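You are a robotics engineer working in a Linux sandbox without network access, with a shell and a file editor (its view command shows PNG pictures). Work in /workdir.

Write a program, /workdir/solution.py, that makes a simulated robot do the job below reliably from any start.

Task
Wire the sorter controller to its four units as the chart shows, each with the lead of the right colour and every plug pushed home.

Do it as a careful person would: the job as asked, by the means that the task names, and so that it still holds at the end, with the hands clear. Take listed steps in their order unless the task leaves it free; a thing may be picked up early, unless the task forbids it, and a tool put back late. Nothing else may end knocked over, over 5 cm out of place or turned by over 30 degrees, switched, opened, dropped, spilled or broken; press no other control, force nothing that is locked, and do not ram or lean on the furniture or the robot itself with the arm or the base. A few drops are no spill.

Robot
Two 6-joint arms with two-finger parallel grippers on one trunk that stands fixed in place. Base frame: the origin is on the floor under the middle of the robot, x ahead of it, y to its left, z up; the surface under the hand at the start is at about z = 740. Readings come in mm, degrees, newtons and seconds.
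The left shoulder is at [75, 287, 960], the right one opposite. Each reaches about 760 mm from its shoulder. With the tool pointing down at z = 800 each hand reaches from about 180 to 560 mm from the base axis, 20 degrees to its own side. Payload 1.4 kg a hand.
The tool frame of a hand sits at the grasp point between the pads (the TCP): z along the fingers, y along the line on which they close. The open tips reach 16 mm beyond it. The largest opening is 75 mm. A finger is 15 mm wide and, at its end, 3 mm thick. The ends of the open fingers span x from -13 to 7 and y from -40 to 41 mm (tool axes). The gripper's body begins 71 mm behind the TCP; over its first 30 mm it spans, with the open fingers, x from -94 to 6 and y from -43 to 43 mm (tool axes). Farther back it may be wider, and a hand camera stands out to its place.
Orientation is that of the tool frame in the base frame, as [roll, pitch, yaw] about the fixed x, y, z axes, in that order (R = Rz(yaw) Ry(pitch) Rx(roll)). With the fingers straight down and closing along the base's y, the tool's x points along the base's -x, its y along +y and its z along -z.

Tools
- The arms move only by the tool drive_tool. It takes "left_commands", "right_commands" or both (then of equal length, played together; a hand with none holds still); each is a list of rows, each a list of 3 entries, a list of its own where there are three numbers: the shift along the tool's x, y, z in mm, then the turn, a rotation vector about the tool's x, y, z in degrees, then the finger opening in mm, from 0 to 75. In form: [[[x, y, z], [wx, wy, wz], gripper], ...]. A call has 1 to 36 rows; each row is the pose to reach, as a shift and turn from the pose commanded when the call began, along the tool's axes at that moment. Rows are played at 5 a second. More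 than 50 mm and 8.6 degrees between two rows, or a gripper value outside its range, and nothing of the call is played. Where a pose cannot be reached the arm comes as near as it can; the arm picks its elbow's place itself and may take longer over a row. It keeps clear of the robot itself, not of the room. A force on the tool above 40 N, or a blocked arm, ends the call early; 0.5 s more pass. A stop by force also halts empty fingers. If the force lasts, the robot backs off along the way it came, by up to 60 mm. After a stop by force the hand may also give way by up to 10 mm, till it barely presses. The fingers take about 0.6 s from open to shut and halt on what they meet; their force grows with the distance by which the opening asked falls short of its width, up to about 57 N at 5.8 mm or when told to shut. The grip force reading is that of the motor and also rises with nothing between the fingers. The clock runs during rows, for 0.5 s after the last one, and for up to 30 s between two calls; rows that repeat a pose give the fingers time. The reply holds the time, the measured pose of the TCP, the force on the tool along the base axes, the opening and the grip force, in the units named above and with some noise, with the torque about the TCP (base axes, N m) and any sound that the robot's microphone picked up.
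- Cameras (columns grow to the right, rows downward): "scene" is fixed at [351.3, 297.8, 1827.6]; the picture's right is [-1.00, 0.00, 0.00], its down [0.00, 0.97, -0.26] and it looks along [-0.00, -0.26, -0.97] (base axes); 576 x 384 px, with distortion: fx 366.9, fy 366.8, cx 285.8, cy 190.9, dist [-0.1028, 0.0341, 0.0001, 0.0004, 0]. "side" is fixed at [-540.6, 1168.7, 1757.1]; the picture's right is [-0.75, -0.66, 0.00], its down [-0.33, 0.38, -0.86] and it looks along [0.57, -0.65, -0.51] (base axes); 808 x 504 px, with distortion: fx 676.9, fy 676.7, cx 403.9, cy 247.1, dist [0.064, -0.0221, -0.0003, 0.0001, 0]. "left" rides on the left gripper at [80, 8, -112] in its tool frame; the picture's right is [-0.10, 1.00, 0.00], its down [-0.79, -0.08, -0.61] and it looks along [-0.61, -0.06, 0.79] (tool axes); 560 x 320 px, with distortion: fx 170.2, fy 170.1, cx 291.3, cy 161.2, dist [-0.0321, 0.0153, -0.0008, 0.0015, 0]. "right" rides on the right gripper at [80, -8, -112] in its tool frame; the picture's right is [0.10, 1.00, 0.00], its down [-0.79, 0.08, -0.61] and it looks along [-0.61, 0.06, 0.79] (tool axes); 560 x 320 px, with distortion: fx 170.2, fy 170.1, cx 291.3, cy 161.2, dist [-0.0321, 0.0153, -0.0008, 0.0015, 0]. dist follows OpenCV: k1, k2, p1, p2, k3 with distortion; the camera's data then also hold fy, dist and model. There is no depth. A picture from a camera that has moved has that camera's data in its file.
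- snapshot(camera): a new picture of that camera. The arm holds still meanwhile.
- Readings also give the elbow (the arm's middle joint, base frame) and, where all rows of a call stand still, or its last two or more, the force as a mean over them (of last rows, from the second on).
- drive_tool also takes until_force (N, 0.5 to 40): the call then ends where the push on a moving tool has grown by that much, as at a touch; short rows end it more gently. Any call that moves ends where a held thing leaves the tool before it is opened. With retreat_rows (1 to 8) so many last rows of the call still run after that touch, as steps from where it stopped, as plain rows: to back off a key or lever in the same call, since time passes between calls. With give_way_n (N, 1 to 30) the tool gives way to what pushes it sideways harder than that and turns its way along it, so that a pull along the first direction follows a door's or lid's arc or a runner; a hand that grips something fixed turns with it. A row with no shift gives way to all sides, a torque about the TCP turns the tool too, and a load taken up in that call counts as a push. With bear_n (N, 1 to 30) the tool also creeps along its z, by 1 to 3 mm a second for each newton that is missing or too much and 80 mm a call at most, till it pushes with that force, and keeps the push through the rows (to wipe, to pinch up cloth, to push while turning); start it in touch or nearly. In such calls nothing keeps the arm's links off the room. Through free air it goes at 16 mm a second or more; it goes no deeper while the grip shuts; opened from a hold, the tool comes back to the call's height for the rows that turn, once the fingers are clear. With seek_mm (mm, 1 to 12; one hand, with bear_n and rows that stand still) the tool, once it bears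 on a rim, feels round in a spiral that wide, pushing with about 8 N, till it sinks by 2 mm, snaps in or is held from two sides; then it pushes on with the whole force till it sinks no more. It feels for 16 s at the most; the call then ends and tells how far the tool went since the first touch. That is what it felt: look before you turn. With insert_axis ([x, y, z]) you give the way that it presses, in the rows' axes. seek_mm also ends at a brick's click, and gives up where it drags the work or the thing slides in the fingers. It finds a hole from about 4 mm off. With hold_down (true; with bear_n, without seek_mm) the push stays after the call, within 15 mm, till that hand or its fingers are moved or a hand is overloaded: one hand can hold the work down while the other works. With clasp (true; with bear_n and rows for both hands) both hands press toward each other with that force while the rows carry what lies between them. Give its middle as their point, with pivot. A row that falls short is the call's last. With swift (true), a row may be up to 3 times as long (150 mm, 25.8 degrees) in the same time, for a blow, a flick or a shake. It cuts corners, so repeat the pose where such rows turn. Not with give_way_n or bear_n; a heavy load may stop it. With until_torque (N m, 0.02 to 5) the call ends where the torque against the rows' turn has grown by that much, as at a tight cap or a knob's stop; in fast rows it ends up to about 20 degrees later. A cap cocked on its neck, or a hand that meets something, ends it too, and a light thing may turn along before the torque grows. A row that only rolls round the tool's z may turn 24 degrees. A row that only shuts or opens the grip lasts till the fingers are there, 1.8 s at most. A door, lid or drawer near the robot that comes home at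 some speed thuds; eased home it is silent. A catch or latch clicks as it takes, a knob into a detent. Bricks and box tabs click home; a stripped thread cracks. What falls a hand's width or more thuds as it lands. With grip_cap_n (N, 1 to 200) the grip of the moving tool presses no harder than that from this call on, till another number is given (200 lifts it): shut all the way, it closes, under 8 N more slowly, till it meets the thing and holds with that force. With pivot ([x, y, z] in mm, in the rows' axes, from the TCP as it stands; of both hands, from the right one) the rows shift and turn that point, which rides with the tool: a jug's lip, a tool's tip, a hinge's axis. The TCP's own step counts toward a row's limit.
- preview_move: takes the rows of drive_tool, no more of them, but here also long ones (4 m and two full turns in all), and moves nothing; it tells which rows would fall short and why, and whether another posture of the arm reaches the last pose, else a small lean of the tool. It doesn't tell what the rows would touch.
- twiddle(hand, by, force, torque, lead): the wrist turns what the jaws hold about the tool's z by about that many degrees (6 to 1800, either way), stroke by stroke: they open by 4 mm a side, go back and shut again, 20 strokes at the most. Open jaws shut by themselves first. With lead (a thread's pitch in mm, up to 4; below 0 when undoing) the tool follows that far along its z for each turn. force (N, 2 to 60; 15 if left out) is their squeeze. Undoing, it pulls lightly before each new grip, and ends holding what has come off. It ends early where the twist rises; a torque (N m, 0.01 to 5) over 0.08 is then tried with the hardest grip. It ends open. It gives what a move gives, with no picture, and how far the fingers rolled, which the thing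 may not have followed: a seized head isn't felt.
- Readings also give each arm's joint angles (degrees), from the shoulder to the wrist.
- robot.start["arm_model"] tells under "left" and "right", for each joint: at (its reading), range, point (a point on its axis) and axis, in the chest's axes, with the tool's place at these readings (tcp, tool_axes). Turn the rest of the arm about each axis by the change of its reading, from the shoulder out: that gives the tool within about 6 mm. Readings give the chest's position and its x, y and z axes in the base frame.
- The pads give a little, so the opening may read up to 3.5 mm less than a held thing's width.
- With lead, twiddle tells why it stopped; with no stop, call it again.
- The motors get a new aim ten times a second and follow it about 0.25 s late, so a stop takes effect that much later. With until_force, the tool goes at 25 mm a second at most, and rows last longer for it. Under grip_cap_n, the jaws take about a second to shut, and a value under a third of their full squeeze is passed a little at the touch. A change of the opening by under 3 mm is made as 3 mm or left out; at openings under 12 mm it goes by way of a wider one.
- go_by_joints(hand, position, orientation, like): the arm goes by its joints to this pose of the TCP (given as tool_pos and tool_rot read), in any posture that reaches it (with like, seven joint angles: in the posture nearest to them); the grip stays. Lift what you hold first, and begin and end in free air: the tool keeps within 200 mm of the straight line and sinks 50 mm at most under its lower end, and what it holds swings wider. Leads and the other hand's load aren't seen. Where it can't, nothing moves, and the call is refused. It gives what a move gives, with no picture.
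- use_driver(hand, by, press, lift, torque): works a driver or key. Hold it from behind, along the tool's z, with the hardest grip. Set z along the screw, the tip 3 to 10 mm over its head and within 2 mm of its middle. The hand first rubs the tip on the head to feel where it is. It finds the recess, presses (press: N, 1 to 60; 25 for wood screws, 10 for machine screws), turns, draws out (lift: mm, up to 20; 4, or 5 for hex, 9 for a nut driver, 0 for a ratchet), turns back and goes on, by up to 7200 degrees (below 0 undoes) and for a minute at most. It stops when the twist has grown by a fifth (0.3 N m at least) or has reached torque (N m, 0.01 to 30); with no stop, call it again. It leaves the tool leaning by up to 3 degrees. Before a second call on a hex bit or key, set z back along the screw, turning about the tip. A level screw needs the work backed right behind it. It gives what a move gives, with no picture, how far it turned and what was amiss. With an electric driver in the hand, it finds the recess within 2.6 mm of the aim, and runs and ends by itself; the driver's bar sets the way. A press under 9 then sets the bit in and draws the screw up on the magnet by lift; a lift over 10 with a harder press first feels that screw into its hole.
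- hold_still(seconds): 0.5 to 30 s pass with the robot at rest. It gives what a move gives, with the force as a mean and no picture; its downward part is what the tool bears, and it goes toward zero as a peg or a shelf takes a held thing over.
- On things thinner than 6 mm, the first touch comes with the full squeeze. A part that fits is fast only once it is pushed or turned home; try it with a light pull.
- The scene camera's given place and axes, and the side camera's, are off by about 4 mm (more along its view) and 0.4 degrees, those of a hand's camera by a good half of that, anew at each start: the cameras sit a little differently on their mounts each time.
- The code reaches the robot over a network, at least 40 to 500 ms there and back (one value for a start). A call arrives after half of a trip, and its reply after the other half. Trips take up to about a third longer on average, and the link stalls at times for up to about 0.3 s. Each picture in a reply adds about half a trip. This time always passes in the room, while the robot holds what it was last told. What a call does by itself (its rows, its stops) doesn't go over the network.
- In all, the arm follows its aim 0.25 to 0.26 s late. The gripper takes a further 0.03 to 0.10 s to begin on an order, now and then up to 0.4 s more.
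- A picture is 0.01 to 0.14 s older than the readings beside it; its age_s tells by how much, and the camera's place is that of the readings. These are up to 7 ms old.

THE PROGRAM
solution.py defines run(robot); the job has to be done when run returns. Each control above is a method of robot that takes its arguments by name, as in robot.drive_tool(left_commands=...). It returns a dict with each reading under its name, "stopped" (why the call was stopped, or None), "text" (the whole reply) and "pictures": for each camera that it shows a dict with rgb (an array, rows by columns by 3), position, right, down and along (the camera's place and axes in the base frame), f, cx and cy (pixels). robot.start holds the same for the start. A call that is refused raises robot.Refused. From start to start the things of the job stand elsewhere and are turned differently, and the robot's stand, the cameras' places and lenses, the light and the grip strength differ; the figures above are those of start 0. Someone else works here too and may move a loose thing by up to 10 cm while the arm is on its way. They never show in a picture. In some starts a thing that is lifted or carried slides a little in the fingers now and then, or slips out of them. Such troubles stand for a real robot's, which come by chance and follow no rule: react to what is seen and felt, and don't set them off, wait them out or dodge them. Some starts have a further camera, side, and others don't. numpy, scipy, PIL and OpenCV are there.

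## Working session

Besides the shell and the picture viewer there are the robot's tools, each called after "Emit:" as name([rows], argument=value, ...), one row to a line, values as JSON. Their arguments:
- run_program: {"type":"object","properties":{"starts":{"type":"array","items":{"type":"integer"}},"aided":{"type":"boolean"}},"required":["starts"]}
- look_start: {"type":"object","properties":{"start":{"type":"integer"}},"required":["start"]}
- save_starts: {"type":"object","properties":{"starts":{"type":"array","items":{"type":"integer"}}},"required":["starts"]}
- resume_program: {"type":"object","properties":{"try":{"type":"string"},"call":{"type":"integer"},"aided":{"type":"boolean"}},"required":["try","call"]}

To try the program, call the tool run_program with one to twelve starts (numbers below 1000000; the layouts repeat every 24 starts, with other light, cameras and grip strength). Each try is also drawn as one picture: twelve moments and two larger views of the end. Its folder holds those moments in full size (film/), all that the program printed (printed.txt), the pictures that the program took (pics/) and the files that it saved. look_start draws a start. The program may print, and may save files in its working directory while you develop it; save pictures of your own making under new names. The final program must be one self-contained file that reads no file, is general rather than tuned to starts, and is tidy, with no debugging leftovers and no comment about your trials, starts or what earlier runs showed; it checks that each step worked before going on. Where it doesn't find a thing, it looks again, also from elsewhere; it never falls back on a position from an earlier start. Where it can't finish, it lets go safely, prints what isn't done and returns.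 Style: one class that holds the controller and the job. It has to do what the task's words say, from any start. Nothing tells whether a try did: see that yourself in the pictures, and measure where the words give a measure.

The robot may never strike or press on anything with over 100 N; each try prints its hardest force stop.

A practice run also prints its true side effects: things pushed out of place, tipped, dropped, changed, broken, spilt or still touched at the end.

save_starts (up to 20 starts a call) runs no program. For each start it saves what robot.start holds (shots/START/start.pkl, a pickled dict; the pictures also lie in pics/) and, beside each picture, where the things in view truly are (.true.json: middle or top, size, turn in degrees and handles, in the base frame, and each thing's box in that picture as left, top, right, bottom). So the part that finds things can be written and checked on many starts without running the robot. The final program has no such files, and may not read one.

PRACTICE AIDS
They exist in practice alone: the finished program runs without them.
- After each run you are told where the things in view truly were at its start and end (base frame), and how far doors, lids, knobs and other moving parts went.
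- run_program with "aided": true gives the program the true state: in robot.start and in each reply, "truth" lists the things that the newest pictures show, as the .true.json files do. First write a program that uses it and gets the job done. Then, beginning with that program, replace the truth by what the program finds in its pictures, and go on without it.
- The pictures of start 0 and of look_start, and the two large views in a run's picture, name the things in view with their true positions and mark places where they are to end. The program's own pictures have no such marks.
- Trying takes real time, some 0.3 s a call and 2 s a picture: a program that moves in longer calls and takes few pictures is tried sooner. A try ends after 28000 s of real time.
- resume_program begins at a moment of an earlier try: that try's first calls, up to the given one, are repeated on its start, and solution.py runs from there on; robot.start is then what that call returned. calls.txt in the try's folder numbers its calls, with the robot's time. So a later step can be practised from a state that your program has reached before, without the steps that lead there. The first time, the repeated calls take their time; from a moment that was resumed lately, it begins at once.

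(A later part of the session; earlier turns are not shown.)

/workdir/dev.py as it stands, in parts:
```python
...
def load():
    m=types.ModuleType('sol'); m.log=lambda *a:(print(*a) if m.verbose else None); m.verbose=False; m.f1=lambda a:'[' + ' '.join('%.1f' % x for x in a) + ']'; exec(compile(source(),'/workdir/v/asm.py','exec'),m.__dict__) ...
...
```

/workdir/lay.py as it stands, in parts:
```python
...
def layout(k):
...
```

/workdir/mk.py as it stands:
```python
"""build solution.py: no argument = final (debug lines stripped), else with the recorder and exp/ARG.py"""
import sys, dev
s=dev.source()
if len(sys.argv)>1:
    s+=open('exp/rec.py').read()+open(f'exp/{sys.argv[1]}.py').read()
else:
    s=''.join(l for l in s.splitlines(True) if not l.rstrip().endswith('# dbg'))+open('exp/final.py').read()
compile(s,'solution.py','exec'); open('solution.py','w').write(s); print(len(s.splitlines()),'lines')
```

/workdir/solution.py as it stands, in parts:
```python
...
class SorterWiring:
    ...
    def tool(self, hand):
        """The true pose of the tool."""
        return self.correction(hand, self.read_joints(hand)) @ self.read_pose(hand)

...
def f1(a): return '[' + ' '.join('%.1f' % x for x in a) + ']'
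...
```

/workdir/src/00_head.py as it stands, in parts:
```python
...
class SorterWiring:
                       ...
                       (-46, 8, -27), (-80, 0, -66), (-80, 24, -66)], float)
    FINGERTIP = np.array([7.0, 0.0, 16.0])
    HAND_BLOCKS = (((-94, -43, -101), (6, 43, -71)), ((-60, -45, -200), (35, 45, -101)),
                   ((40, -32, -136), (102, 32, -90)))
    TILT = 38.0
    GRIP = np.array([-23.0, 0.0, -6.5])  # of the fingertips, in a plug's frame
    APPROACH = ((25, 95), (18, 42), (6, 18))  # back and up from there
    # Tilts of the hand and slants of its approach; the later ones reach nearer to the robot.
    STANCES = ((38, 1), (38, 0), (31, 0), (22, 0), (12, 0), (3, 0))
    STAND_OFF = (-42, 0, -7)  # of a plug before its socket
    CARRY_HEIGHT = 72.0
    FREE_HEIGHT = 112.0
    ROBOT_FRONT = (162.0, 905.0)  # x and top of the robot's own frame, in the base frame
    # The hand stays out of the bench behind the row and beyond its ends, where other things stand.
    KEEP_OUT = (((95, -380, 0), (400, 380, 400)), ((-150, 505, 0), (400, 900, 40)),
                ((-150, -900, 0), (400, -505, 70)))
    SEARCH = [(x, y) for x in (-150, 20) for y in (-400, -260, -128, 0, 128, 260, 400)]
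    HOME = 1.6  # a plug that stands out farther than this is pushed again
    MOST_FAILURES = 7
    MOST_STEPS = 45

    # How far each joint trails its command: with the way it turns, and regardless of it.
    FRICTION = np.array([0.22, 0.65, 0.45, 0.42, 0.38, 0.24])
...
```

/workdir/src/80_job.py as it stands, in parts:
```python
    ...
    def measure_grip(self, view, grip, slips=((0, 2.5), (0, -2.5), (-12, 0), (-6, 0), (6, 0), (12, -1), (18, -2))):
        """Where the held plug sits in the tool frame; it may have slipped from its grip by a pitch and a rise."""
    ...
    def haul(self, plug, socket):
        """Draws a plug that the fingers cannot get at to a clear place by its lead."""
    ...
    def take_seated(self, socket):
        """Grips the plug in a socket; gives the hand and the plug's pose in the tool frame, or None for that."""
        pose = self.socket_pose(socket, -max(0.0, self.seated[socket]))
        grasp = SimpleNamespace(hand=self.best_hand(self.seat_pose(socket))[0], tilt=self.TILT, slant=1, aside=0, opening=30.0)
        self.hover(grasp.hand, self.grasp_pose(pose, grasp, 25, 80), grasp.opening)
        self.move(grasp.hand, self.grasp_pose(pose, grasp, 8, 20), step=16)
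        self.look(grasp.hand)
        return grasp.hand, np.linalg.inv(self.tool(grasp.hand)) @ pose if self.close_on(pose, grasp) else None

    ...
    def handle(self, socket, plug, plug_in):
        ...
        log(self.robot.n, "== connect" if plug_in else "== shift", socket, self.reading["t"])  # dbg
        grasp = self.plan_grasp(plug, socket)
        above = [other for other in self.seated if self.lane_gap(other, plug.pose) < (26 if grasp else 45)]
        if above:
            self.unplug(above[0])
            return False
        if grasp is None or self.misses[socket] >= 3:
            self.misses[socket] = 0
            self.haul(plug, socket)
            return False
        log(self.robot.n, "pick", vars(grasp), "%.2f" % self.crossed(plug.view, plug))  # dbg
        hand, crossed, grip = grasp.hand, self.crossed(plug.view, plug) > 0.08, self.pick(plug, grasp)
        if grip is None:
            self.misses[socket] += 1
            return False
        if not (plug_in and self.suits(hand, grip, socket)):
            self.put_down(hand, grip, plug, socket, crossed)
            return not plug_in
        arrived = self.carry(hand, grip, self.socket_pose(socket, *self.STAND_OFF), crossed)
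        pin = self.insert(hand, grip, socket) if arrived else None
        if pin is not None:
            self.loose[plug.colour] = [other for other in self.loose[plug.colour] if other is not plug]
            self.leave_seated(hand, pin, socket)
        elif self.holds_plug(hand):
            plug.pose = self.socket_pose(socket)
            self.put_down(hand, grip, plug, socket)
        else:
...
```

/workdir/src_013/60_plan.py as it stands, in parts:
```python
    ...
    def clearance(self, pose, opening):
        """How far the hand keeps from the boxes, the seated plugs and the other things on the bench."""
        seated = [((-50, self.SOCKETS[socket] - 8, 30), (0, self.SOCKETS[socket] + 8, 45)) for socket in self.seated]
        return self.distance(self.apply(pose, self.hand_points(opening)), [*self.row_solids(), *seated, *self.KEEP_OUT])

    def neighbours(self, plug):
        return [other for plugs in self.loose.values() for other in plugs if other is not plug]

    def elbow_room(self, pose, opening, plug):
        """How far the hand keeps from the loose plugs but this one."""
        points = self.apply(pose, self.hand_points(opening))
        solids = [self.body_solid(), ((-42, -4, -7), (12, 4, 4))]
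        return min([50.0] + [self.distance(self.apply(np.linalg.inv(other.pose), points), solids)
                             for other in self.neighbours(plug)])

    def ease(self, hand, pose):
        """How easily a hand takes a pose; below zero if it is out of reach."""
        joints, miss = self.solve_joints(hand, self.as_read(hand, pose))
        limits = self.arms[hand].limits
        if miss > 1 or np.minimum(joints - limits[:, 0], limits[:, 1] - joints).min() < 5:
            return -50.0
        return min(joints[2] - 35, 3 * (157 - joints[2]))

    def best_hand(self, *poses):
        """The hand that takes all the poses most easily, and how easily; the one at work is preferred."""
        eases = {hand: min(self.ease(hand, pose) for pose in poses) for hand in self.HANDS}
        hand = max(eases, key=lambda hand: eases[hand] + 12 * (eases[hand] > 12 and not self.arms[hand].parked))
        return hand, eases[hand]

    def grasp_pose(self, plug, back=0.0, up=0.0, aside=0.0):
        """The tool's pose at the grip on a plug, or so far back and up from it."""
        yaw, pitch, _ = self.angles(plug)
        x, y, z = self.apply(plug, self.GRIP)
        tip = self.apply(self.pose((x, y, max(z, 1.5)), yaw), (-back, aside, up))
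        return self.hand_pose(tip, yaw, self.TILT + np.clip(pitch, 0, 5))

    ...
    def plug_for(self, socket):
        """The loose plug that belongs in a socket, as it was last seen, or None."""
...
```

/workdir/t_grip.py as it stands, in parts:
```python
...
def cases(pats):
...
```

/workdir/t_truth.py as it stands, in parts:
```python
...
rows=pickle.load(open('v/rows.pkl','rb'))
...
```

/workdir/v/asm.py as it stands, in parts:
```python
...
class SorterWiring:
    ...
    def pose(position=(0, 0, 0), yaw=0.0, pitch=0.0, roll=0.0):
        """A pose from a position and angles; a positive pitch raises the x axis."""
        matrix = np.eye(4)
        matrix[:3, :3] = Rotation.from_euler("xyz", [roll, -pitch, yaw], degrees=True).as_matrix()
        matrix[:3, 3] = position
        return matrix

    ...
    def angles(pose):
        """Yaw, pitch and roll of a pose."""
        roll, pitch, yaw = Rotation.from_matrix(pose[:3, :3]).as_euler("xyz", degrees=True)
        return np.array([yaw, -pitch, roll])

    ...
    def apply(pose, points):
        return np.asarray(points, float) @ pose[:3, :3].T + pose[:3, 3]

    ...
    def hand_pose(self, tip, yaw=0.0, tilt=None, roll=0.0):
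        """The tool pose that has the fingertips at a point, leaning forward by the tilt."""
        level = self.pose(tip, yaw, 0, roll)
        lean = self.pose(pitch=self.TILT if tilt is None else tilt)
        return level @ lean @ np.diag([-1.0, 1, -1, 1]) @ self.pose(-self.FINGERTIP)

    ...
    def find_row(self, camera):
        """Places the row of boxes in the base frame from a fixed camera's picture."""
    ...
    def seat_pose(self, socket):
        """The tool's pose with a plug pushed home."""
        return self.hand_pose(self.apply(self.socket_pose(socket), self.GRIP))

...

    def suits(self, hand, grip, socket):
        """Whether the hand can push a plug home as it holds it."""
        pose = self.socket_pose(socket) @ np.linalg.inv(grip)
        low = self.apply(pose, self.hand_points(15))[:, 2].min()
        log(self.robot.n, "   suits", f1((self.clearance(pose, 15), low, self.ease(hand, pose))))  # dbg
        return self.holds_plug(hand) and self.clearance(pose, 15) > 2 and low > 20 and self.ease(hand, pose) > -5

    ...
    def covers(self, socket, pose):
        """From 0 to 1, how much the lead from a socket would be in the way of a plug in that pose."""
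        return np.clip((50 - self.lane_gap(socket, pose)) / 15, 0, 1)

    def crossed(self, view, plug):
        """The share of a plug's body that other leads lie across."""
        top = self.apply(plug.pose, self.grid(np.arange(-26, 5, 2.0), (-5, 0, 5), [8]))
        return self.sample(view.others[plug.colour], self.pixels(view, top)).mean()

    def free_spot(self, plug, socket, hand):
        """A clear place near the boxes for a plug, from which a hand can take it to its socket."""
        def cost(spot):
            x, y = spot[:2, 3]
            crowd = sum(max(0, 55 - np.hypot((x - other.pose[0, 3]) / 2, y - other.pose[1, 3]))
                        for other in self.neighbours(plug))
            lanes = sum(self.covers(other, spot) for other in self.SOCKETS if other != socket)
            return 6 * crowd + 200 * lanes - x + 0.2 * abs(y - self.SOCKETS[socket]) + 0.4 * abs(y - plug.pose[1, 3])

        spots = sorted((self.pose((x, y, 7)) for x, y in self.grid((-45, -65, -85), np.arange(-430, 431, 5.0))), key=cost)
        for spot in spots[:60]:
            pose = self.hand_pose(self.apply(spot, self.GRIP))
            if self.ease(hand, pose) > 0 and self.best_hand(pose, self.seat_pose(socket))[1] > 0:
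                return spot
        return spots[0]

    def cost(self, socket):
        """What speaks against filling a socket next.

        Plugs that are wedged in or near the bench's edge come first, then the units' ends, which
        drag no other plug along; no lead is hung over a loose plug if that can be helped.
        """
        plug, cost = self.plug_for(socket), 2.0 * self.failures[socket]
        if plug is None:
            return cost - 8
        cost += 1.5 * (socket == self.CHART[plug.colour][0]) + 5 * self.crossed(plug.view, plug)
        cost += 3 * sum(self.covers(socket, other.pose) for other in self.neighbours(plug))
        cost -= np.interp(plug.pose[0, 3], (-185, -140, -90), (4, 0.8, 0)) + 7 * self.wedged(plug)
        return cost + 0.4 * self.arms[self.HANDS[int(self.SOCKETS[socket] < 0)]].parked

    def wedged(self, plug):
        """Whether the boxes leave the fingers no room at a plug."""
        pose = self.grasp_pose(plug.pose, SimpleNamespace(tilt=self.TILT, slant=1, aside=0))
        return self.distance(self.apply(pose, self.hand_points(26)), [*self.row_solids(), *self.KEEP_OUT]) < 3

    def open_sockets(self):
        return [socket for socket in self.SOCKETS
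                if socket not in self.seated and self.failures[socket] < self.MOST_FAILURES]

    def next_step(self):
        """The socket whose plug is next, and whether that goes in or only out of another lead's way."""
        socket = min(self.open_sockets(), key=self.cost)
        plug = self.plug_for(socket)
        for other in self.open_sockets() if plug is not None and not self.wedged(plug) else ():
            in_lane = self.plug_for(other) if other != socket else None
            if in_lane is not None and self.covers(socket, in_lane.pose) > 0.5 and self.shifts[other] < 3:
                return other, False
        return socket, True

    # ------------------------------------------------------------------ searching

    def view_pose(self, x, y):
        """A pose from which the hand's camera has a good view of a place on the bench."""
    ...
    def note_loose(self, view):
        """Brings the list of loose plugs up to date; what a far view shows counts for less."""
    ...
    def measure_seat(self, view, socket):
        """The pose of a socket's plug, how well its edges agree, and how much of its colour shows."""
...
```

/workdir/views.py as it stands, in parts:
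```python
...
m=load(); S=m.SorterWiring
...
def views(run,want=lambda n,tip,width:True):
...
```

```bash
            self.failures[socket] += 3
        elif not self.handle(socket, plug, plug_in):
            self.failures[socket] += 1

    def inspect_row(self):
        self.heard.discard("pop")
        for y in sorted((240, 0, -240), reverse=self.arms["right"].parked):
            self.inspect(y)

    def proud(self, gap):
        """The sockets, worth another try, whose plugs stand out farther than that."""
        return [socket for socket in self.seated if self.seated[socket] > gap and self.failures[socket] < self.MOST_FAILURES]

    def find_bench(self):
        """Finds the row of boxes and looks along it at the leads; tells whether it was found."""
        for camera in [camera for camera in ("scene", "side", "scene") if camera in self.robot.start["pictures"]]:
            row, score = self.find_row(camera)
            log(self.robot.n, "row", camera, f1(row[:3, 3]), "%.2f" % score)  # dbg
            if score > 1.5:
                self.row = row
                views = [self.view_from(self.view_pose(-90, y), self.HANDS[y < 0]) for y in (370, 100, -100, -370)]
                if any(view.placed for view in views):
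                    return True
            for hand in self.HANDS:
                self.park(hand)
        return False

    def fill_sockets(self):
        """Works until a look along the whole row shows every plug home, or nothing is left to try."""
        inspected = False
        for _ in range(self.MOST_STEPS):
            proud = self.proud(self.HOME if inspected else self.HOME + 1)
            if "pop" in self.heard or not (proud or self.open_sockets() or inspected):
                self.inspect_row()
                inspected = True
                continue
            if proud:
                self.failures[proud[0]] += 2
                self.push_again(proud[0])
            elif self.open_sockets():
                self.fill_next()
            else:
                return
            inspected = False

    def wire(self):
        try:
            if self.find_bench():
                self.fill_sockets()
            for hand in self.HANDS:
                self.park(hand)
        except self.robot.Refused as refusal:
            print("A move was refused:", refusal)
            for hand in self.HANDS:
                self.let_go(hand)
        undone = [socket for socket in self.SOCKETS if self.seated.get(socket, np.inf) > self.HOME]
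        print("Not plugged home: " + ", ".join(undone) if undone else "All eight plugs are home.")
        log("END", self.reading["t"], undone, self.failures, self.shifts)  # dbg
E
sed -i 's/J.seated=list(seated)/J.seated=dict.fromkeys(seated,0.)/' views.py
cat > t_plan.py <<'E'
"""dry run of the order of work on the true layouts"""
from lay import *
import time
for k in range(24):
    J=layout(k); J.crossed=lambda v,p:0; out=[]; t0=time.time()
    for h in J.HANDS: J.arms[h].parked=h=='left'
    while J.open_sockets() and len(out)<16:
        s,go=J.next_step(); p=J.plug_for(s); g=J.plan_grasp(p,s); J.shifts[s]+=not go
        above=[o for o in J.seated if J.lane_gap(o,p.pose)<(26 if g else 45)]
        if above: out.append('UNPLUG'+above[0]); break
        h=g.hand if g else J.HANDS[int(p.pose[1,3]<0)]
        for hh in J.HANDS: J.arms[hh].parked=hh!=h
        tag=''
        if g:
            J.reading=dict(J.reading); J.reading[h+'_width']=14
            grip=np.linalg.inv(J.grasp_pose(p.pose,g))@p.pose; go=go and J.suits(h,grip,s); tag=h[0]+('' if (g.tilt,g.slant,g.opening)==(38,1,34) else f'[{g.tilt},{g.slant},{g.opening}]')
        if g and go: J.seated[s]=0; J.loose[p.colour]=[q for q in J.loose[p.colour] if q is not p]; out.append(s[:3]+tag)
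        else:
            p.pose=J.free_spot(p,s,h); out.append(('*' if g else 'HAUL')+s[:3]+tag+'(%d,%d)'%tuple(p.pose[:2,3])); J.failures[s]+=g is None
    print(k,*out)
E
python3 t_plan.py
```

```text
0 HAULC(-45,-125) BELr COUr SENl GATl Bl *Ar(-85,140) Dr Al Cr
1 HAULCOU(-45,-345) SENl Bl GATl BELr COUr Al Cl Dl
2 BELr[38,0,34] COUr SENl GATl Br Cr Dr Ar
3 COUr[31,0,34] BELr[38,0,34] SENl[38,0,34] GATl *Dl(-45,125) HAULA(-45,-125) Cr Dl Bl Al
4 *BELr[12,0,34](-45,-425) GATl[31,0,34] SENl BELr COUr *Cr(-45,-125) Dr Ar Br Cr
5 HAULC(-45,-130) BELr COUr GATl SENl Bl Dl Al Cr
6 BELr COUr GATl SENl Cl Dl Al Bl
7 BELr[31,0,34] COUr SENl GATl Bl *Dl(-45,125) Al Cr Dr
8 COUr BELr SENl GATl Dl Al Cl Bl[38,0,34]
9 COUr[38,0,34] BELr SENl GATl *Al(-45,-125) *Bl[12,0,34](-45,25) *Cl[12,0,34](-45,-25) Bl Cl Dl Al
10 COUr BELr SENl GATl Dl *Bl(-45,125) Al Bl Cr
11 GATl[38,0,34] SENl BELr COUr Bl[38,1,30] *Al(-45,-125) Cl[31,0,34] Dl Al
12 BELr COUr GATl SENl *Dr(-45,125) Al Bl Cr Dr
13 HAULGAT(-45,345) SENl BELr COUr Dl Bl Al Cr[38,0,34] GATl
14 HAULGAT(-45,355) SENl BELr COUr Al Bl Cr Dl GATl
15 HAULBEL(-45,-375) COUr[38,0,34] SENl[38,0,34] GATl Cl Dr Al *Bl[3,0,34](-45,25) Bl BELr
16 BELr COUr GATl SENl Al Dl Bl Cl
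17 *Dl[12,0,34](-45,-75) SENl GATl BELr COUr Dl Al Bl Cl
18 HAULBEL(-45,-240) COUr SENl GATl Dr Ar Cr Br BELr
19 BELr[38,0,34] COUr SENl GATl Dr *Al(-45,100) Bl Al Cr
20 BELr COUr GATl SENl Al Cl Dr[38,1,26] Bl
21 BELr COUr SENl GATl Bl Cr Dr Ar
22 HAULGAT(-45,350) SENl Bl BELr COUr GATl *Al(-45,235) Cr Dl Al
23 BELr COUr SENl GATl Bl *Al(-45,135) Cr Dr[38,1,26] Al
```

```bash
cd /workdir; python3 - <<'E'
from lay import *
seen={}
for k in range(24):
    j=json.load(open(f'shots/{k}/pics/000_scene.true.json')); j=j if isinstance(j,list) else j.get('things',j.get('truth'))
    for t in j:
        if 'plug' in t['name'] or 'lead' in t['name']: continue
        c=t.get('centre',t.get('top')); seen.setdefault(t['name'],[]).append((c[0]-rows[k][0],c[1]-rows[k][1],c[2]-740,*t['size'],t.get('yaw',0)))
for n,v in seen.items(): v=np.array(v); print(n,len(v),v.min(0).round(),v.max(0).round())
E
```

```text
bearing ball 6 [ -86. -660.   21.   20.   20.   20.  -90.] [ -44. -618.   21.   20.   20.   20.  -90.]
ball rest 1 [ -65. -660.    7.  128.   84.   14.  -90.] [ -65. -660.    7.  128.   84.   14.  -90.]
wiring chart 3 [ 212. -123.  133.  420.  193.  265. -101.] [255.  78. 133. 420. 193. 265. -80.]
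sorting cup 1 [  10. -540.   22.   40.   40.   45.  -90.] [  10. -540.   22.   40.   40.   45.  -90.]
scrap tray 2 [ 75. 575.  15. 140. 125.  30. -90.] [ 75. 575.  15. 140. 125.  30. -90.]
hand wheel 2 [-115.  780.    8.   44.   43.   16.  -90.] [-115.  780.    8.   44.   43.   16.  -90.]
```

```bash
cd /workdir; python3 - <<'E'
import cv2,numpy as np
ims=[]
for k in (1,14,18,22):
    im=cv2.imread(f'shots/{k}/pics/000_scene.png')[60:260,130:520]; ims.append(cv2.resize(im,None,fx=2,fy=2,interpolation=cv2.INTER_CUBIC))
cv2.imwrite('v/a.png',np.vstack([np.hstack(ims[:2]),np.hstack(ims[2:])]))
E
```

```text
(no output)
```

View /workdir/v/a.png

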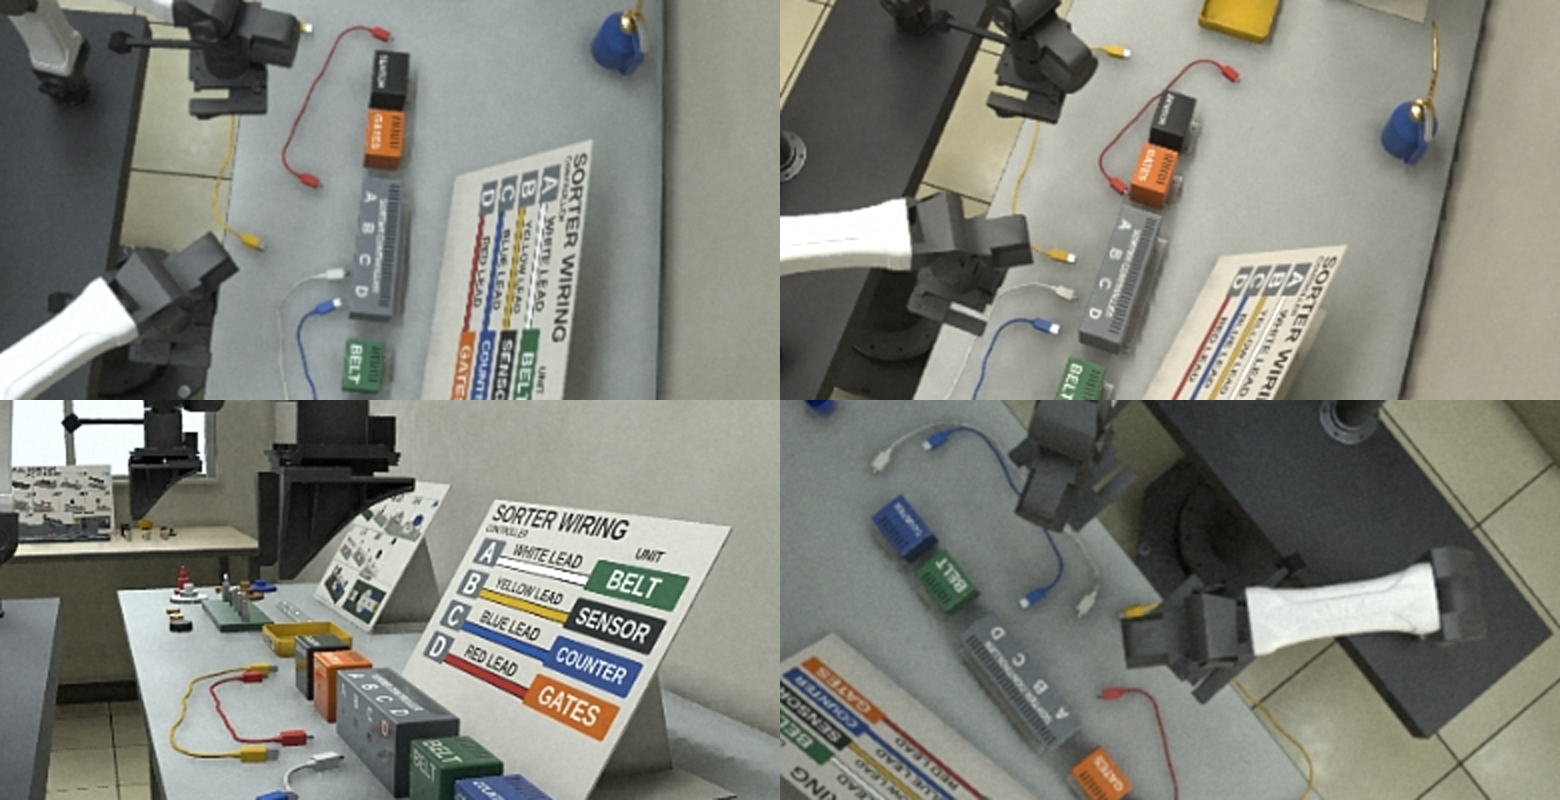

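```bash
cd /workdir; python3 - <<'E'
p='src/00_head.py'; s=open(p).read()
a=s.index('    KEEP_OUT'); b=s.index('    SEARCH')
s=s[:a]+'''    KEEP_OUT = (((95, -350, 0), (400, 350, 400)), ((-20, 508, 0), (400, 900, 36)),
                ((-20, -900, 0), (400, -512, 50)), ((-200, -900, 0), (0, -580, 50)))
'''+s[b:]
s=s.replace("(12, 0), (3, 0))","(12, 0), (3, 0), (-6, 0))")
open(p,'w').write(s)
p='src/60_plan.py'; s=open(p).read()
a=s.index('    def grasp_pose'); b=s.index('    def suits')
s=s[:a]+'''    def new_grasp(self, **choices):
        """A way to take a plug: the plain one, but for the given choices."""
        return SimpleNamespace(**{"hand": None, "tilt": self.TILT, "slant": 1, "opening": 30, "aside": 0, "roll": 0, **choices})

    def grasp_pose(self, pose, grasp, back=0.0, up=0.0):
        """The tool's pose at the grip on a plug in that pose, or so far back and up from it."""
        yaw, pitch, _ = self.angles(pose)
        x, y, z = self.apply(pose, self.GRIP)
        lowest = 0.5 + grasp.opening / 2 * abs(np.sin(np.radians(grasp.roll)))
        tip = self.apply(self.pose((x, y, max(z, lowest)), yaw), (-back * grasp.slant, grasp.aside, up))
        return self.hand_pose(tip, yaw, grasp.tilt + np.clip(pitch, -10, 5), grasp.roll)

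    def grasp_path(self, pose, grasp):
        return [self.grasp_pose(pose, grasp, back, up) for back, up in (*self.APPROACH, (0, 0))]

    def plan_grasp(self, plug, socket):
        """The hand, its stance and its opening for a plug, or None if the fingers cannot get at it."""
        for tilt, slant in self.STANCES:
            grasp = self.new_grasp(tilt=tilt, slant=slant)
            if self.fit_fingers(plug, grasp):
                path = self.grasp_path(plug.pose, grasp)
                for poses in ([path[0], path[3], self.seat_pose(socket)], path[::3]):
                    grasp.hand, ease = self.best_hand(*poses)
                    if min(ease, self.ease(grasp.hand, path[1])) >= 0:
                        return grasp
        return None

    def fit_fingers(self, plug, grasp):
        """Sets a grasp's opening, shift and roll to suit the room round a plug; tells whether any do."""
        for rolls in ((0,), (-12, 12)):
            options = []
            for grasp.roll in rolls:
                for grasp.opening, grasp.aside in ((34, 0), (30, 0), (30, 2), (30, -2), (26, 0), (26, 2), (26, -2)):
                    path = self.grasp_path(plug.pose, grasp)[1:]
                    if all(self.clearance(pose, grasp.opening) > 4 for pose in path[::-1]):
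                        room = min(self.elbow_room(path[-1], grasp.opening, plug), grasp.opening / 2 - 8 - abs(grasp.aside))
                        options.append((room, grasp.opening, grasp.aside, grasp.roll))
            if options and max(options)[0] > 1.5:
                _, grasp.opening, grasp.aside, grasp.roll = max(options)
                return True
        return False

'''+s[b:]
s=s.replace('''            return 6 * crowd + 200 * lanes - x + 0.2 * abs(y - self.SOCKETS[socket]) + 0.4 * abs(y - plug.pose[1, 3])
''','''            stretch = max(0, abs(y - partner) - 320)
            ways = 0.2 * abs(y - self.SOCKETS[socket]) + 0.4 * abs(y - plug.pose[1, 3])
            return 6 * crowd + 200 * lanes + 3 * stretch + ways - x
''').replace('''        spots = sorted((self.pose((x, y, 7))''','''        partner = sum(self.SOCKETS[other] for other in self.CHART[plug.colour] if other != socket)
        spots = sorted((self.pose((x, y, 7))''')
a=s.index('    def cost(self, socket)')
s=s[:a]+'''    def cost(self, socket):
        """What speaks against filling a socket next.

        The units' ends come first, for they drag no other plug along; if it can be helped,
        no lead is hung or drawn over a loose plug.
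        """
        plug, cost = self.plug_for(socket), 2.0 * self.failures[socket]
        if plug is None:
            return cost - 3
        low, high = sorted((plug.pose[1, 3], self.SOCKETS[socket]))
        for other in self.neighbours(plug):
            cost += 3 * self.covers(socket, other.pose) + 1.2 * (low < other.pose[1, 3] < high)
        cost += 2.5 * (socket == self.CHART[plug.colour][0]) + 5 * self.crossed(plug.view, plug)
        cost -= np.interp(plug.pose[0, 3], (-140, -90), (0.7, 0)) + 12 * self.stranded(plug)
        return cost + 0.4 * self.arms[self.HANDS[int(self.SOCKETS[socket] < 0)]].parked

    def stranded(self, plug):
        """Whether a plug lies at the bench's edge or deep among the boxes, where later leads would cut it off."""
        x, y = plug.pose[:2, 3]
        return bool(x < -152 or (x > 12 and abs(y) < 352))

    def open_sockets(self):
        return [socket for socket in self.SOCKETS
                if socket not in self.seated and self.failures[socket] < self.MOST_FAILURES]

    def next_step(self):
        """The socket whose plug is next, and whether that goes in or only out of the way."""
        socket = min(self.open_sockets(), key=self.cost)
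        plug = self.plug_for(socket)
        for other in self.open_sockets() if plug is not None else ():
            in_lane = self.plug_for(other) if other != socket else None
            if in_lane is not None and self.covers(socket, in_lane.pose) > 0.5 and self.shifts[other] < 3:
                return socket if self.stranded(plug) else other, False
        return socket, True

'''
open(p,'w').write(s)
p='src/80_job.py'; s=open(p).read()
s=s.replace('''SimpleNamespace(hand=self.best_hand(self.seat_pose(socket))[0], tilt=self.TILT, slant=1, aside=0, opening=30.0)''','''self.new_grasp(hand=self.best_hand(self.seat_pose(socket))[0])''')
s=s.replace('''            self.haul(plug, socket)
            return False
''','''            self.shifts[socket] += 1
            return self.haul(plug, socket) and self.shifts[socket] < 3
''')
s=s.replace('''            return not plug_in
''','''            return not plug_in or grasp.tilt < 30
''')
open(p,'w').write(s)
s=open('t_plan.py').read().replace("; J.failures[s]+=g is None","").replace("(g.tilt,g.slant,g.opening)==(38,1,34) else f'[{g.tilt},{g.slant},{g.opening}]'","(g.tilt,g.slant,g.opening,g.roll)==(38,1,34,0) else f'[{g.tilt},{g.slant},{g.opening},{g.roll}]'").replace("print(k,*out)","print(k,*out,'%.0fs'%(time.time()-t0))"); open('t_plan.py','w').write(s)
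E
python3 t_plan.py
cat > t_row.py <<'E'
from lay import *
out=[]
for k in range(24):
    J=layout(k); r=[]
    for cam in('scene','side'):
        if cam in J.robot.start['pictures']:
            J.robot.next=J.robot.start; row,sc=J.find_row(cam); r.append('%s %.0f,%.0f,%.1f s%.1f'%(cam[:2],*(row[:2,3]-rows[k][:2]),S.angles(row)[0],sc))
    print(k,*r,end=' | ')
E
python3 t_row.py
```

```text
0 HAULC(-45,-125) COUr BELr GATl SENl Bl *Dr(-45,125) Ar Cr Dr 1s
1 HAULCOU(-45,-345) Bl GATl SENl COUr BELr Al Cl Dl 1s
2 BELr[38,0,34,0] COUr GATl SENl Br Cr Dr Ar 1s
3 *Al[3,0,34,0](-45,-125) COUr[31,0,34,0] BELr[38,0,34,0] GATl SENl[38,0,34,0] Bl Cl Dl Al 2s
4 *BELr[12,0,34,0](-45,-240) GATl[31,0,34,0] SENl BELr COUr *Dr(-45,125) Br Ar Cr Dr 2s
5 HAULC(-45,-130) BELr COUr GATl SENl Bl Cr Dr Al 1s
6 COUr BELr GATl SENl *Dl(-45,125) Bl Al Cl Dl 1s
7 COUr BELr[31,0,34,0] GATl SENl Bl *Dl(-45,125) Al Cr Dr 1s
8 COUr BELr GATl SENl *Cl(-45,-125) Bl[38,0,34,0] *Dl(-45,125) Al Cl Dl 1s
9 *Bl[12,0,34,0](-45,135) *Cl[12,0,34,0](-45,-125) COUr[38,0,34,0] BELr GATl SENl Dl Al Bl Cr 2s
10 BELr COUr GATl SENl Dl *Al(-45,95) Bl Al Cr 1s
11 COUr BELr GATl[38,0,34,0] SENl Bl[38,1,30,0] *Al(-45,-125) Cl[31,0,34,0] Dl Al 1s
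12 COUr BELr GATl SENl *Al(-45,95) Cr Dr Bl Al 1s
13 GATl[38,1,34,-12] SENl COUr BELr Bl Dl Al Cr[38,0,34,0] 1s
14 COUr[38,1,30,0] BELr SENl Bl Al Cr Dl GATl[38,1,34,12] 1s
15 BELr[38,1,30,12] *Bl[3,0,34,0](-45,135) COUr[38,0,34,0] GATl SENl[38,0,34,0] Cl Dr Al Bl 2s
16 BELr COUr GATl SENl Al Dl Bl Cl 1s
17 *Dl[12,0,34,0](-45,-75) SENl GATl BELr COUr Dl Al Bl Cl 1s
18 COUr BELr GATl SENl Dr Ar Cr Br 1s
19 BELr[38,0,34,0] COUr GATl[38,1,30,0] SENl *Al(-85,140) Bl Cr Dr Al 1s
20 COUr BELr GATl SENl Al Cl Dr[38,1,26,0] Bl 1s
21 COUr BELr GATl SENl Bl Cr Dr Ar 1s
22 GATl[38,1,34,-12] Bl SENl COUr BELr *Al(-45,135) Cr Dl[38,1,26,0] Al 1s
23 COUr BELr GATl SENl Bl *Dl[38,1,26,0](-45,125) Al Cr Dl 1s
0 sc 8,-7,0.4 s2.1 si -23,-4,-0.5 s1.3 | 1 sc 6,10,0.0 s1.8 si 5,-5,0.2 s1.5 | 2 sc 3,-5,-0.2 s1.7 si -4,2,-2.1 s1.7 | 3 sc 4,0,-0.1 s1.8 si 2,8,1.8 s1.6 | 4 sc -11,17,0.1 s1.5 si -3,2,0.4 s1.8 | 5 sc -1,11,0.4 s1.9 si 11,-7,-0.0 s2.1 | 6 sc 7,-9,-0.5 s1.3 si 17,2,-0.4 s2.2 | 7 sc 6,-6,-0.3 s1.7 si 4,-8,0.0 s2.0 | 8 sc 4,-6,0.3 s1.6 si -2,10,0.4 s2.0 | 9 sc 7,0,0.1 s1.7 si 7,-7,0.2 s2.0 | 10 sc -4,5,0.0 s1.8 si 15,9,0.2 s2.0 | 11 sc -9,8,-0.3 s1.7 si 9,7,-0.1 s1.7 | 12 sc -8,4,-0.2 s1.6 si -3,2,0.0 s2.1 | 13 sc -8,6,0.1 s1.4 si -3,-4,-0.2 s1.5 | 14 sc -17,3,0.0 s1.7 si 2,1,0.1 s1.7 | 15 sc -2,4,0.0 s1.8 si 10,16,2.2 s2.0 | 16 sc 7,1,0.2 s1.9 si 5,-30,0.3 s2.2 | 17 sc 15,-7,2.2 s1.5 si 14,29,0.2 s2.0 | 18 sc 1,-16,0.5 s1.8 si 7,-2,0.3 s1.1 | 19 sc 1,-9,1.1 s1.8 si 1,5,-0.2 s2.0 | 20 sc 10,2,0.3 s1.7 si 6,-7,-0.1 s2.0 | 21 sc 12,-4,-0.1 s1.7 si 1,1,-0.8 s2.0 | 22 sc 21,1,-2.1 s1.5 si 11,2,0.1 s1.9 | 23 sc -6,6,0.4 s1.6 si 21,5,-0.8 s1.8 | 
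```

```bash
cd /workdir; python3 - <<'E'
p='src/60_plan.py'; s=open(p).read()
s=s.replace('''        cost += 2.5 * (socket == self.CHART[plug.colour][0]) + 5 * self.crossed(plug.view, plug)
''','''        inner, outer = self.CHART[plug.colour]
        cost += (socket == inner) * (2.5 if outer in self.seated else 5.5) + 5 * self.crossed(plug.view, plug)
''')
open(p,'w').write(s)
p='src/80_job.py'; s=open(p).read()
s=s.replace("if score > 1.5:","if score > 0.8:")
open(p,'w').write(s)
E
python3 mk.py job; python3 -m pyflakes solution.py 2>/dev/null | head; cat > t_port.py <<'E'
from t_grip import *
err=[]
for run,J,v,grip,c,T in cases(sys.argv[1:]):
    W=v.tool@J.measure_grip(v,grip); d=S.angles(W)[1]-S.angles(T)[1]; err.append((d,*(S.apply(W,(10,0,0))-S.apply(T,(10,0,0)))))
    if abs(d)>3.5: print(run[9:],v.n,c[0],'%d:'%round(S.angles(T)[1]),m.f1(err[-1]))
print(len(err),np.mean(err,0),np.std(err,0))
n=0; out=[]
for J,v in views('013_start0',lambda n,tip,w:tip[2]>70 and w>60 and n>100):
    tip=S.apply(v.tool,S.FINGERTIP)
    if tip[0]>-100:
        for s in S.SOCKETS:
            if abs(S.SOCKETS[s]-tip[1])<100:
                P,a,sh=J.measure_seat(v,s); t=[G[0,3] for c,G in v.truth if abs(G[1,3]-S.SOCKETS[s])<4 and abs(G[2,3]-38)<4]
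                print(v.n,s,'%.1f %.2f %.2f'%(P[0,3],a,sh),m.f1(t),end=' | ')
    J.note_loose(v)
E
python3 t_port.py 013
```

```text
1457 lines
12 185 b 1: [7.6 2.8 1.0 3.5]
20 47 w 10: [-3.6 -0.0 -0.5 -1.4]
20 57 w 11: [-3.7 0.1 -0.2 -1.2]
20 258 w -11: [9.7 -1.1 -0.8 2.8]
36 [-0.04  1.24  0.19  0.  ] [2.55 2.49 0.66 1.3 ]
104 B 0.2 0.69 1.00 [-0.5] | 104 C -0.6 0.89 1.00 [-0.5] | 104 D -2.1 0.88 1.00 [-2.0] | 127 SENSOR 0.5 0.86 1.00 [0.5] | 149 GATES -0.0 0.91 1.00 [-0.0] | 215 A -0.2 0.94 0.88 [-0.0] | 215 B 0.2 0.89 1.00 [-0.5] | 238 BELT -0.4 0.94 0.72 [-1.0] | 261 COUNTER -0.3 0.91 1.00 [-0.5] | 
```

Emit:
run_program(starts=[3,5,7,9,12,20], aided=true)

```text
start 3: the program ran to its end; ended at 801 s after 386 calls; force stops 0; side effects: none; picture: runs/016_start3/film.png
truly, at the start (base frame, mm): yellow lead middle [304.0, 209.0, 743.0]; yellow plug middle [349.0, 418.0, 747.0], turned -78.0 degrees; yellow plug middle [433.0, 37.0, 747.0], turned -78.0 degrees; red lead middle [355.0, 263.0, 743.0]; red plug middle [424.0, 405.0, 747.0], turned -93.0 degrees; red plug middle [411.0, 115.0, 747.0], turned -92.0 degrees; white lead middle [248.0, -222.0, 707.0]; white plug middle [294.0, -14.0, 755.0], turned -67.0 degrees; white plug middle [346.0, -398.0, 749.0], turned -83.0 degrees; blue lead middle [317.0, -152.0, 743.0]; blue plug middle [417.0, -29.0, 747.0], turned -105.0 degrees; blue plug middle [341.0, -309.0, 747.0], turned -105.0 degrees
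truly, at the end (base frame, mm): yellow lead middle [348.0, 165.0, 755.0]; yellow plug middle [474.0, 295.0, 778.0], turned -91.0 degrees; yellow plug middle [475.0, 30.0, 778.0], turned -90.0 degrees; red lead middle [393.0, 62.0, 768.0]; red plug middle [473.0, 189.0, 778.0], turned -86.0 degrees; red plug middle [474.0, -70.0, 778.0], turned -90.0 degrees; white lead middle [361.0, -61.0, 750.0]; white plug middle [435.0, -67.0, 747.0], turned 173.0 degrees; white plug middle [474.0, -180.0, 778.0], turned -89.0 degrees; blue lead middle [401.0, -153.0, 759.0]; blue plug middle [475.0, -20.0, 778.0], turned -91.0 degrees; blue plug middle [475.0, -285.0, 778.0], turned -89.0 degrees; bearing ball middle [397.0, -613.0, 761.0], turned -90.0 degrees; sorting cup middle [493.0, -535.0, 762.0], turned -90.0 degrees; bearing ball middle [439.0, -613.0, 761.0], turned -90.0 degrees; bearing ball middle [397.0, -655.0, 761.0], turned -90.0 degrees
Not plugged home: A

start 5: the program ran to its end; ended at 488 s after 247 calls; force stops 0; side effects: none; picture: runs/016_start5/film.png
truly, at the start (base frame, mm): yellow lead middle [457.0, 245.0, 743.0]; yellow plug middle [589.0, 415.0, 747.0], turned -103.0 degrees; yellow plug middle [498.0, 43.0, 747.0], turned -97.0 degrees; red lead middle [408.0, 224.0, 744.0]; red plug middle [416.0, 380.0, 747.0], turned -72.0 degrees; red plug middle [513.0, 101.0, 747.0], turned -76.0 degrees; white lead middle [314.0, -193.0, 727.0]; white plug middle [396.0, 2.0, 748.0], turned -87.0 degrees; white plug middle [400.0, -387.0, 747.0], turned -92.0 degrees; blue lead middle [519.0, -259.0, 743.0]; blue plug middle [602.0, -125.0, 747.0], turned -99.0 degrees; blue plug middle [564.0, -412.0, 747.0],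 turned -98.0 degrees
truly, at the end (base frame, mm): yellow lead middle [398.0, 164.0, 755.0]; yellow plug middle [525.0, 295.0, 778.0], turned -90.0 degrees; yellow plug middle [525.0, 30.0, 778.0], turned -90.0 degrees; red lead middle [444.0, 60.0, 766.0]; red plug middle [523.0, 190.0, 778.0], turned -91.0 degrees; red plug middle [523.0, -70.0, 778.0], turned -90.0 degrees; white lead middle [397.0, -50.0, 757.0]; white plug middle [524.0, 80.0, 778.0], turned -90.0 degrees; white plug middle [523.0, -180.0, 778.0], turned -89.0 degrees; blue lead middle [448.0, -151.0, 762.0]; blue plug middle [525.0, -20.0, 778.0], turned -91.0 degrees; blue plug middle [525.0, -285.0, 778.0], turned -90.0 degrees; bearing ball middle [447.0, -613.0, 761.0], turned -90.0 degrees; bearing ball middle [489.0, -613.0, 761.0], turned -90.0 degrees; bearing ball middle [447.0, -655.0, 761.0], turned -90.0 degrees; sorting cup middle [543.0, -535.0, 762.0], turned -90.0 degrees
All eight plugs are home.

start 7: the program ran to its end; ended at 1086 s after 565 calls; force stops 0; side effects: none; picture: runs/016_start7/film.png
truly, at the start (base frame, mm): yellow lead middle [379.0, 231.0, 744.0]; yellow plug middle [496.0, 415.0, 747.0], turned -99.0 degrees; yellow plug middle [432.0, 30.0, 747.0], turned -99.0 degrees; red lead middle [357.0, 239.0, 743.0]; red plug middle [391.0, 393.0, 747.0], turned -79.0 degrees; red plug middle [446.0, 108.0, 747.0], turned -79.0 degrees; white lead middle [293.0, -195.0, 743.0]; white plug middle [412.0, -17.0, 747.0], turned -100.0 degrees; white plug middle [346.0, -402.0, 747.0], turned -100.0 degrees; blue lead middle [407.0, -260.0, 743.0]; blue plug middle [430.0, -103.0, 747.0], turned -74.0 degrees; blue plug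 middle [509.0, -382.0, 747.0], turned -74.0 degrees
truly, at the end (base frame, mm): yellow lead middle [358.0, 108.0, 751.0]; yellow plug middle [475.0, 294.0, 778.0], turned -86.0 degrees; yellow plug middle [397.0, -7.0, 747.0], turned -59.0 degrees; red lead middle [356.0, 72.0, 752.0]; red plug middle [472.0, 190.0, 777.0], turned -90.0 degrees; red plug middle [387.0, -32.0, 748.0], turned -75.0 degrees; white lead middle [353.0, -34.0, 757.0]; white plug middle [473.0, 80.0, 778.0], turned -93.0 degrees; white plug middle [474.0, -180.0, 778.0], turned -89.0 degrees; blue lead middle [403.0, 128.0, 747.0]; blue plug middle [452.0, 211.0, 747.0], turned -158.0 degrees; blue plug middle [459.0, -8.0, 748.0], turned -79.0 degrees; bearing ball middle [397.0, -613.0, 761.0], turned -90.0 degrees; sorting cup middle [493.0, -535.0, 762.0], turned -90.0 degrees; bearing ball middle [439.0, -613.0, 761.0], turned -90.0 degrees; bearing ball middle [397.0, -655.0, 761.0], turned -90.0 degrees
Not plugged home: B, C, D

start 9: the program ran to its end; ended at 889 s after 445 calls; force stops 0; side effects: none; picture: runs/016_start9/film.png
truly, at the start (base frame, mm): yellow lead middle [267.0, 246.0, 736.0]; yellow plug middle [391.0, 420.0, 747.0], turned -101.0 degrees; yellow plug middle [316.0, 36.0, 748.0], turned -102.0 degrees; red lead middle [379.0, 222.0, 743.0]; red plug middle [416.0, 375.0, 747.0], turned -80.0 degrees; red plug middle [465.0, 89.0, 747.0], turned -80.0 degrees; white lead middle [354.0, -214.0, 743.0]; white plug middle [429.0, -8.0, 747.0], turned -85.0 degrees; white plug middle [463.0, -396.0, 747.0], turned -85.0 degrees; blue lead middle [269.0, -158.0, 742.0]; blue plug middle [312.0, -6.0, 747.0], turned -82.0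 degrees; blue plug middle [354.0, -293.0, 747.0], turned -82.0 degrees
truly, at the end (base frame, mm): yellow lead middle [348.0, 164.0, 758.0]; yellow plug middle [476.0, 295.0, 778.0], turned -90.0 degrees; yellow plug middle [475.0, 30.0, 778.0], turned -90.0 degrees; red lead middle [395.0, 60.0, 760.0]; red plug middle [474.0, 190.0, 778.0], turned -89.0 degrees; red plug middle [473.0, -70.0, 778.0], turned -90.0 degrees; white lead middle [317.0, -120.0, 750.0]; white plug middle [402.0, -98.0, 748.0], turned -157.0 degrees; white plug middle [474.0, -180.0, 778.0], turned -89.0 degrees; blue lead middle [400.0, -150.0, 757.0]; blue plug middle [475.0, -20.0, 778.0], turned -91.0 degrees; blue plug middle [475.0, -285.0, 778.0], turned -90.0 degrees; bearing ball middle [397.0, -613.0, 761.0], turned -90.0 degrees; sorting cup middle [493.0, -535.0, 762.0], turned -90.0 degrees; bearing ball middle [439.0, -613.0, 761.0], turned -90.0 degrees; bearing ball middle [397.0, -655.0, 761.0], turned -90.0 degrees
Not plugged home: A

start 12: the program ran to its end; ended at 422 s after 257 calls; force stops 0; side effects: none; picture: runs/016_start12/film.png
truly, at the start (base frame, mm): yellow lead middle [305.0, 224.0, 717.0]; yellow plug middle [398.0, 406.0, 749.0], turned -92.0 degrees; yellow plug middle [382.0, 33.0, 749.0], turned -95.0 degrees; red lead middle [410.0, 169.0, 743.0]; red plug middle [439.0, 324.0, 747.0], turned -77.0 degrees; red plug middle [504.0, 41.0, 747.0], turned -77.0 degrees; white lead middle [338.0, -176.0, 743.0]; white plug middle [455.0, -2.0, 747.0], turned -102.0 degrees; white plug middle [398.0, -380.0, 747.0], turned -97.0 degrees; blue lead middle [421.0, -234.0, 743.0]; blue plug middle [482.0, -88.0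, 747.0], turned -89.0 degrees; blue plug middle [489.0, -378.0, 747.0], turned -89.0 degrees
truly, at the end (base frame, mm): yellow lead middle [398.0, 164.0, 757.0]; yellow plug middle [525.0, 295.0, 778.0], turned -91.0 degrees; yellow plug middle [525.0, 30.0, 778.0], turned -90.0 degrees; red lead middle [447.0, 59.0, 759.0]; red plug middle [524.0, 190.0, 778.0], turned -90.0 degrees; red plug middle [524.0, -70.0, 778.0], turned -90.0 degrees; white lead middle [397.0, -53.0, 756.0]; white plug middle [524.0, 80.0, 778.0], turned -90.0 degrees; white plug middle [523.0, -180.0, 778.0], turned -89.0 degrees; blue lead middle [449.0, -153.0, 758.0]; blue plug middle [525.0, -20.0, 778.0], turned -90.0 degrees; blue plug middle [525.0, -285.0, 778.0], turned -90.0 degrees; bearing ball middle [447.0, -613.0, 761.0], turned -90.0 degrees; bearing ball middle [489.0, -613.0, 761.0], turned -90.0 degrees; sorting cup middle [543.0, -535.0, 762.0], turned -90.0 degrees; bearing ball middle [447.0, -655.0, 761.0], turned -90.0 degrees
All eight plugs are home.

start 20: the program ran to its end; ended at 441 s after 258 calls; force stops 0; side effects: none; picture: runs/016_start20/film.png
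truly, at the start (base frame, mm): yellow lead middle [335.0, 225.0, 743.0]; yellow plug middle [429.0, 418.0, 747.0], turned -91.0 degrees; yellow plug middle [419.0, 28.0, 747.0], turned -91.0 degrees; red lead middle [422.0, 160.0, 743.0]; red plug middle [455.0, 314.0, 747.0], turned -79.0 degrees; red plug middle [513.0, 30.0, 747.0], turned -79.0 degrees; white lead middle [362.0, -220.0, 743.0]; white plug middle [472.0, -37.0, 747.0], turned -97.0 degrees; white plug middle [426.0, -424.0, 747.0], turned -97.0 degrees; blue lead middle [374.0, -226.0, 743.0]; blue plug middle [438.0, -81.0, 747.0], turned -90.0 degrees; blue plug middle [440.0, -371.0, 747.0], turned -90.0 degrees
truly, at the end (base frame, mm): yellow lead middle [398.0, 164.0, 756.0]; yellow plug middle [525.0, 295.0, 778.0], turned -91.0 degrees; yellow plug middle [525.0, 29.0, 778.0], turned -89.0 degrees; red lead middle [447.0, 60.0, 759.0]; red plug middle [524.0, 190.0, 778.0], turned -91.0 degrees; red plug middle [524.0, -70.0, 778.0], turned -90.0 degrees; white lead middle [398.0, -46.0, 757.0]; white plug middle [524.0, 80.0, 778.0], turned -91.0 degrees; white plug middle [524.0, -180.0, 778.0], turned -89.0 degrees; blue lead middle [451.0, -153.0, 758.0]; blue plug middle [525.0, -20.0, 778.0], turned -91.0 degrees; blue plug middle [525.0, -285.0, 778.0], turned -89.0 degrees; bearing ball middle [447.0, -613.0, 761.0], turned -90.0 degrees; bearing ball middle [489.0, -613.0, 761.0], turned -90.0 degrees; bearing ball middle [447.0, -655.0, 761.0], turned -90.0 degrees; sorting cup middle [543.0, -535.0, 762.0], turned -90.0 degrees
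All eight plugs are home.
```

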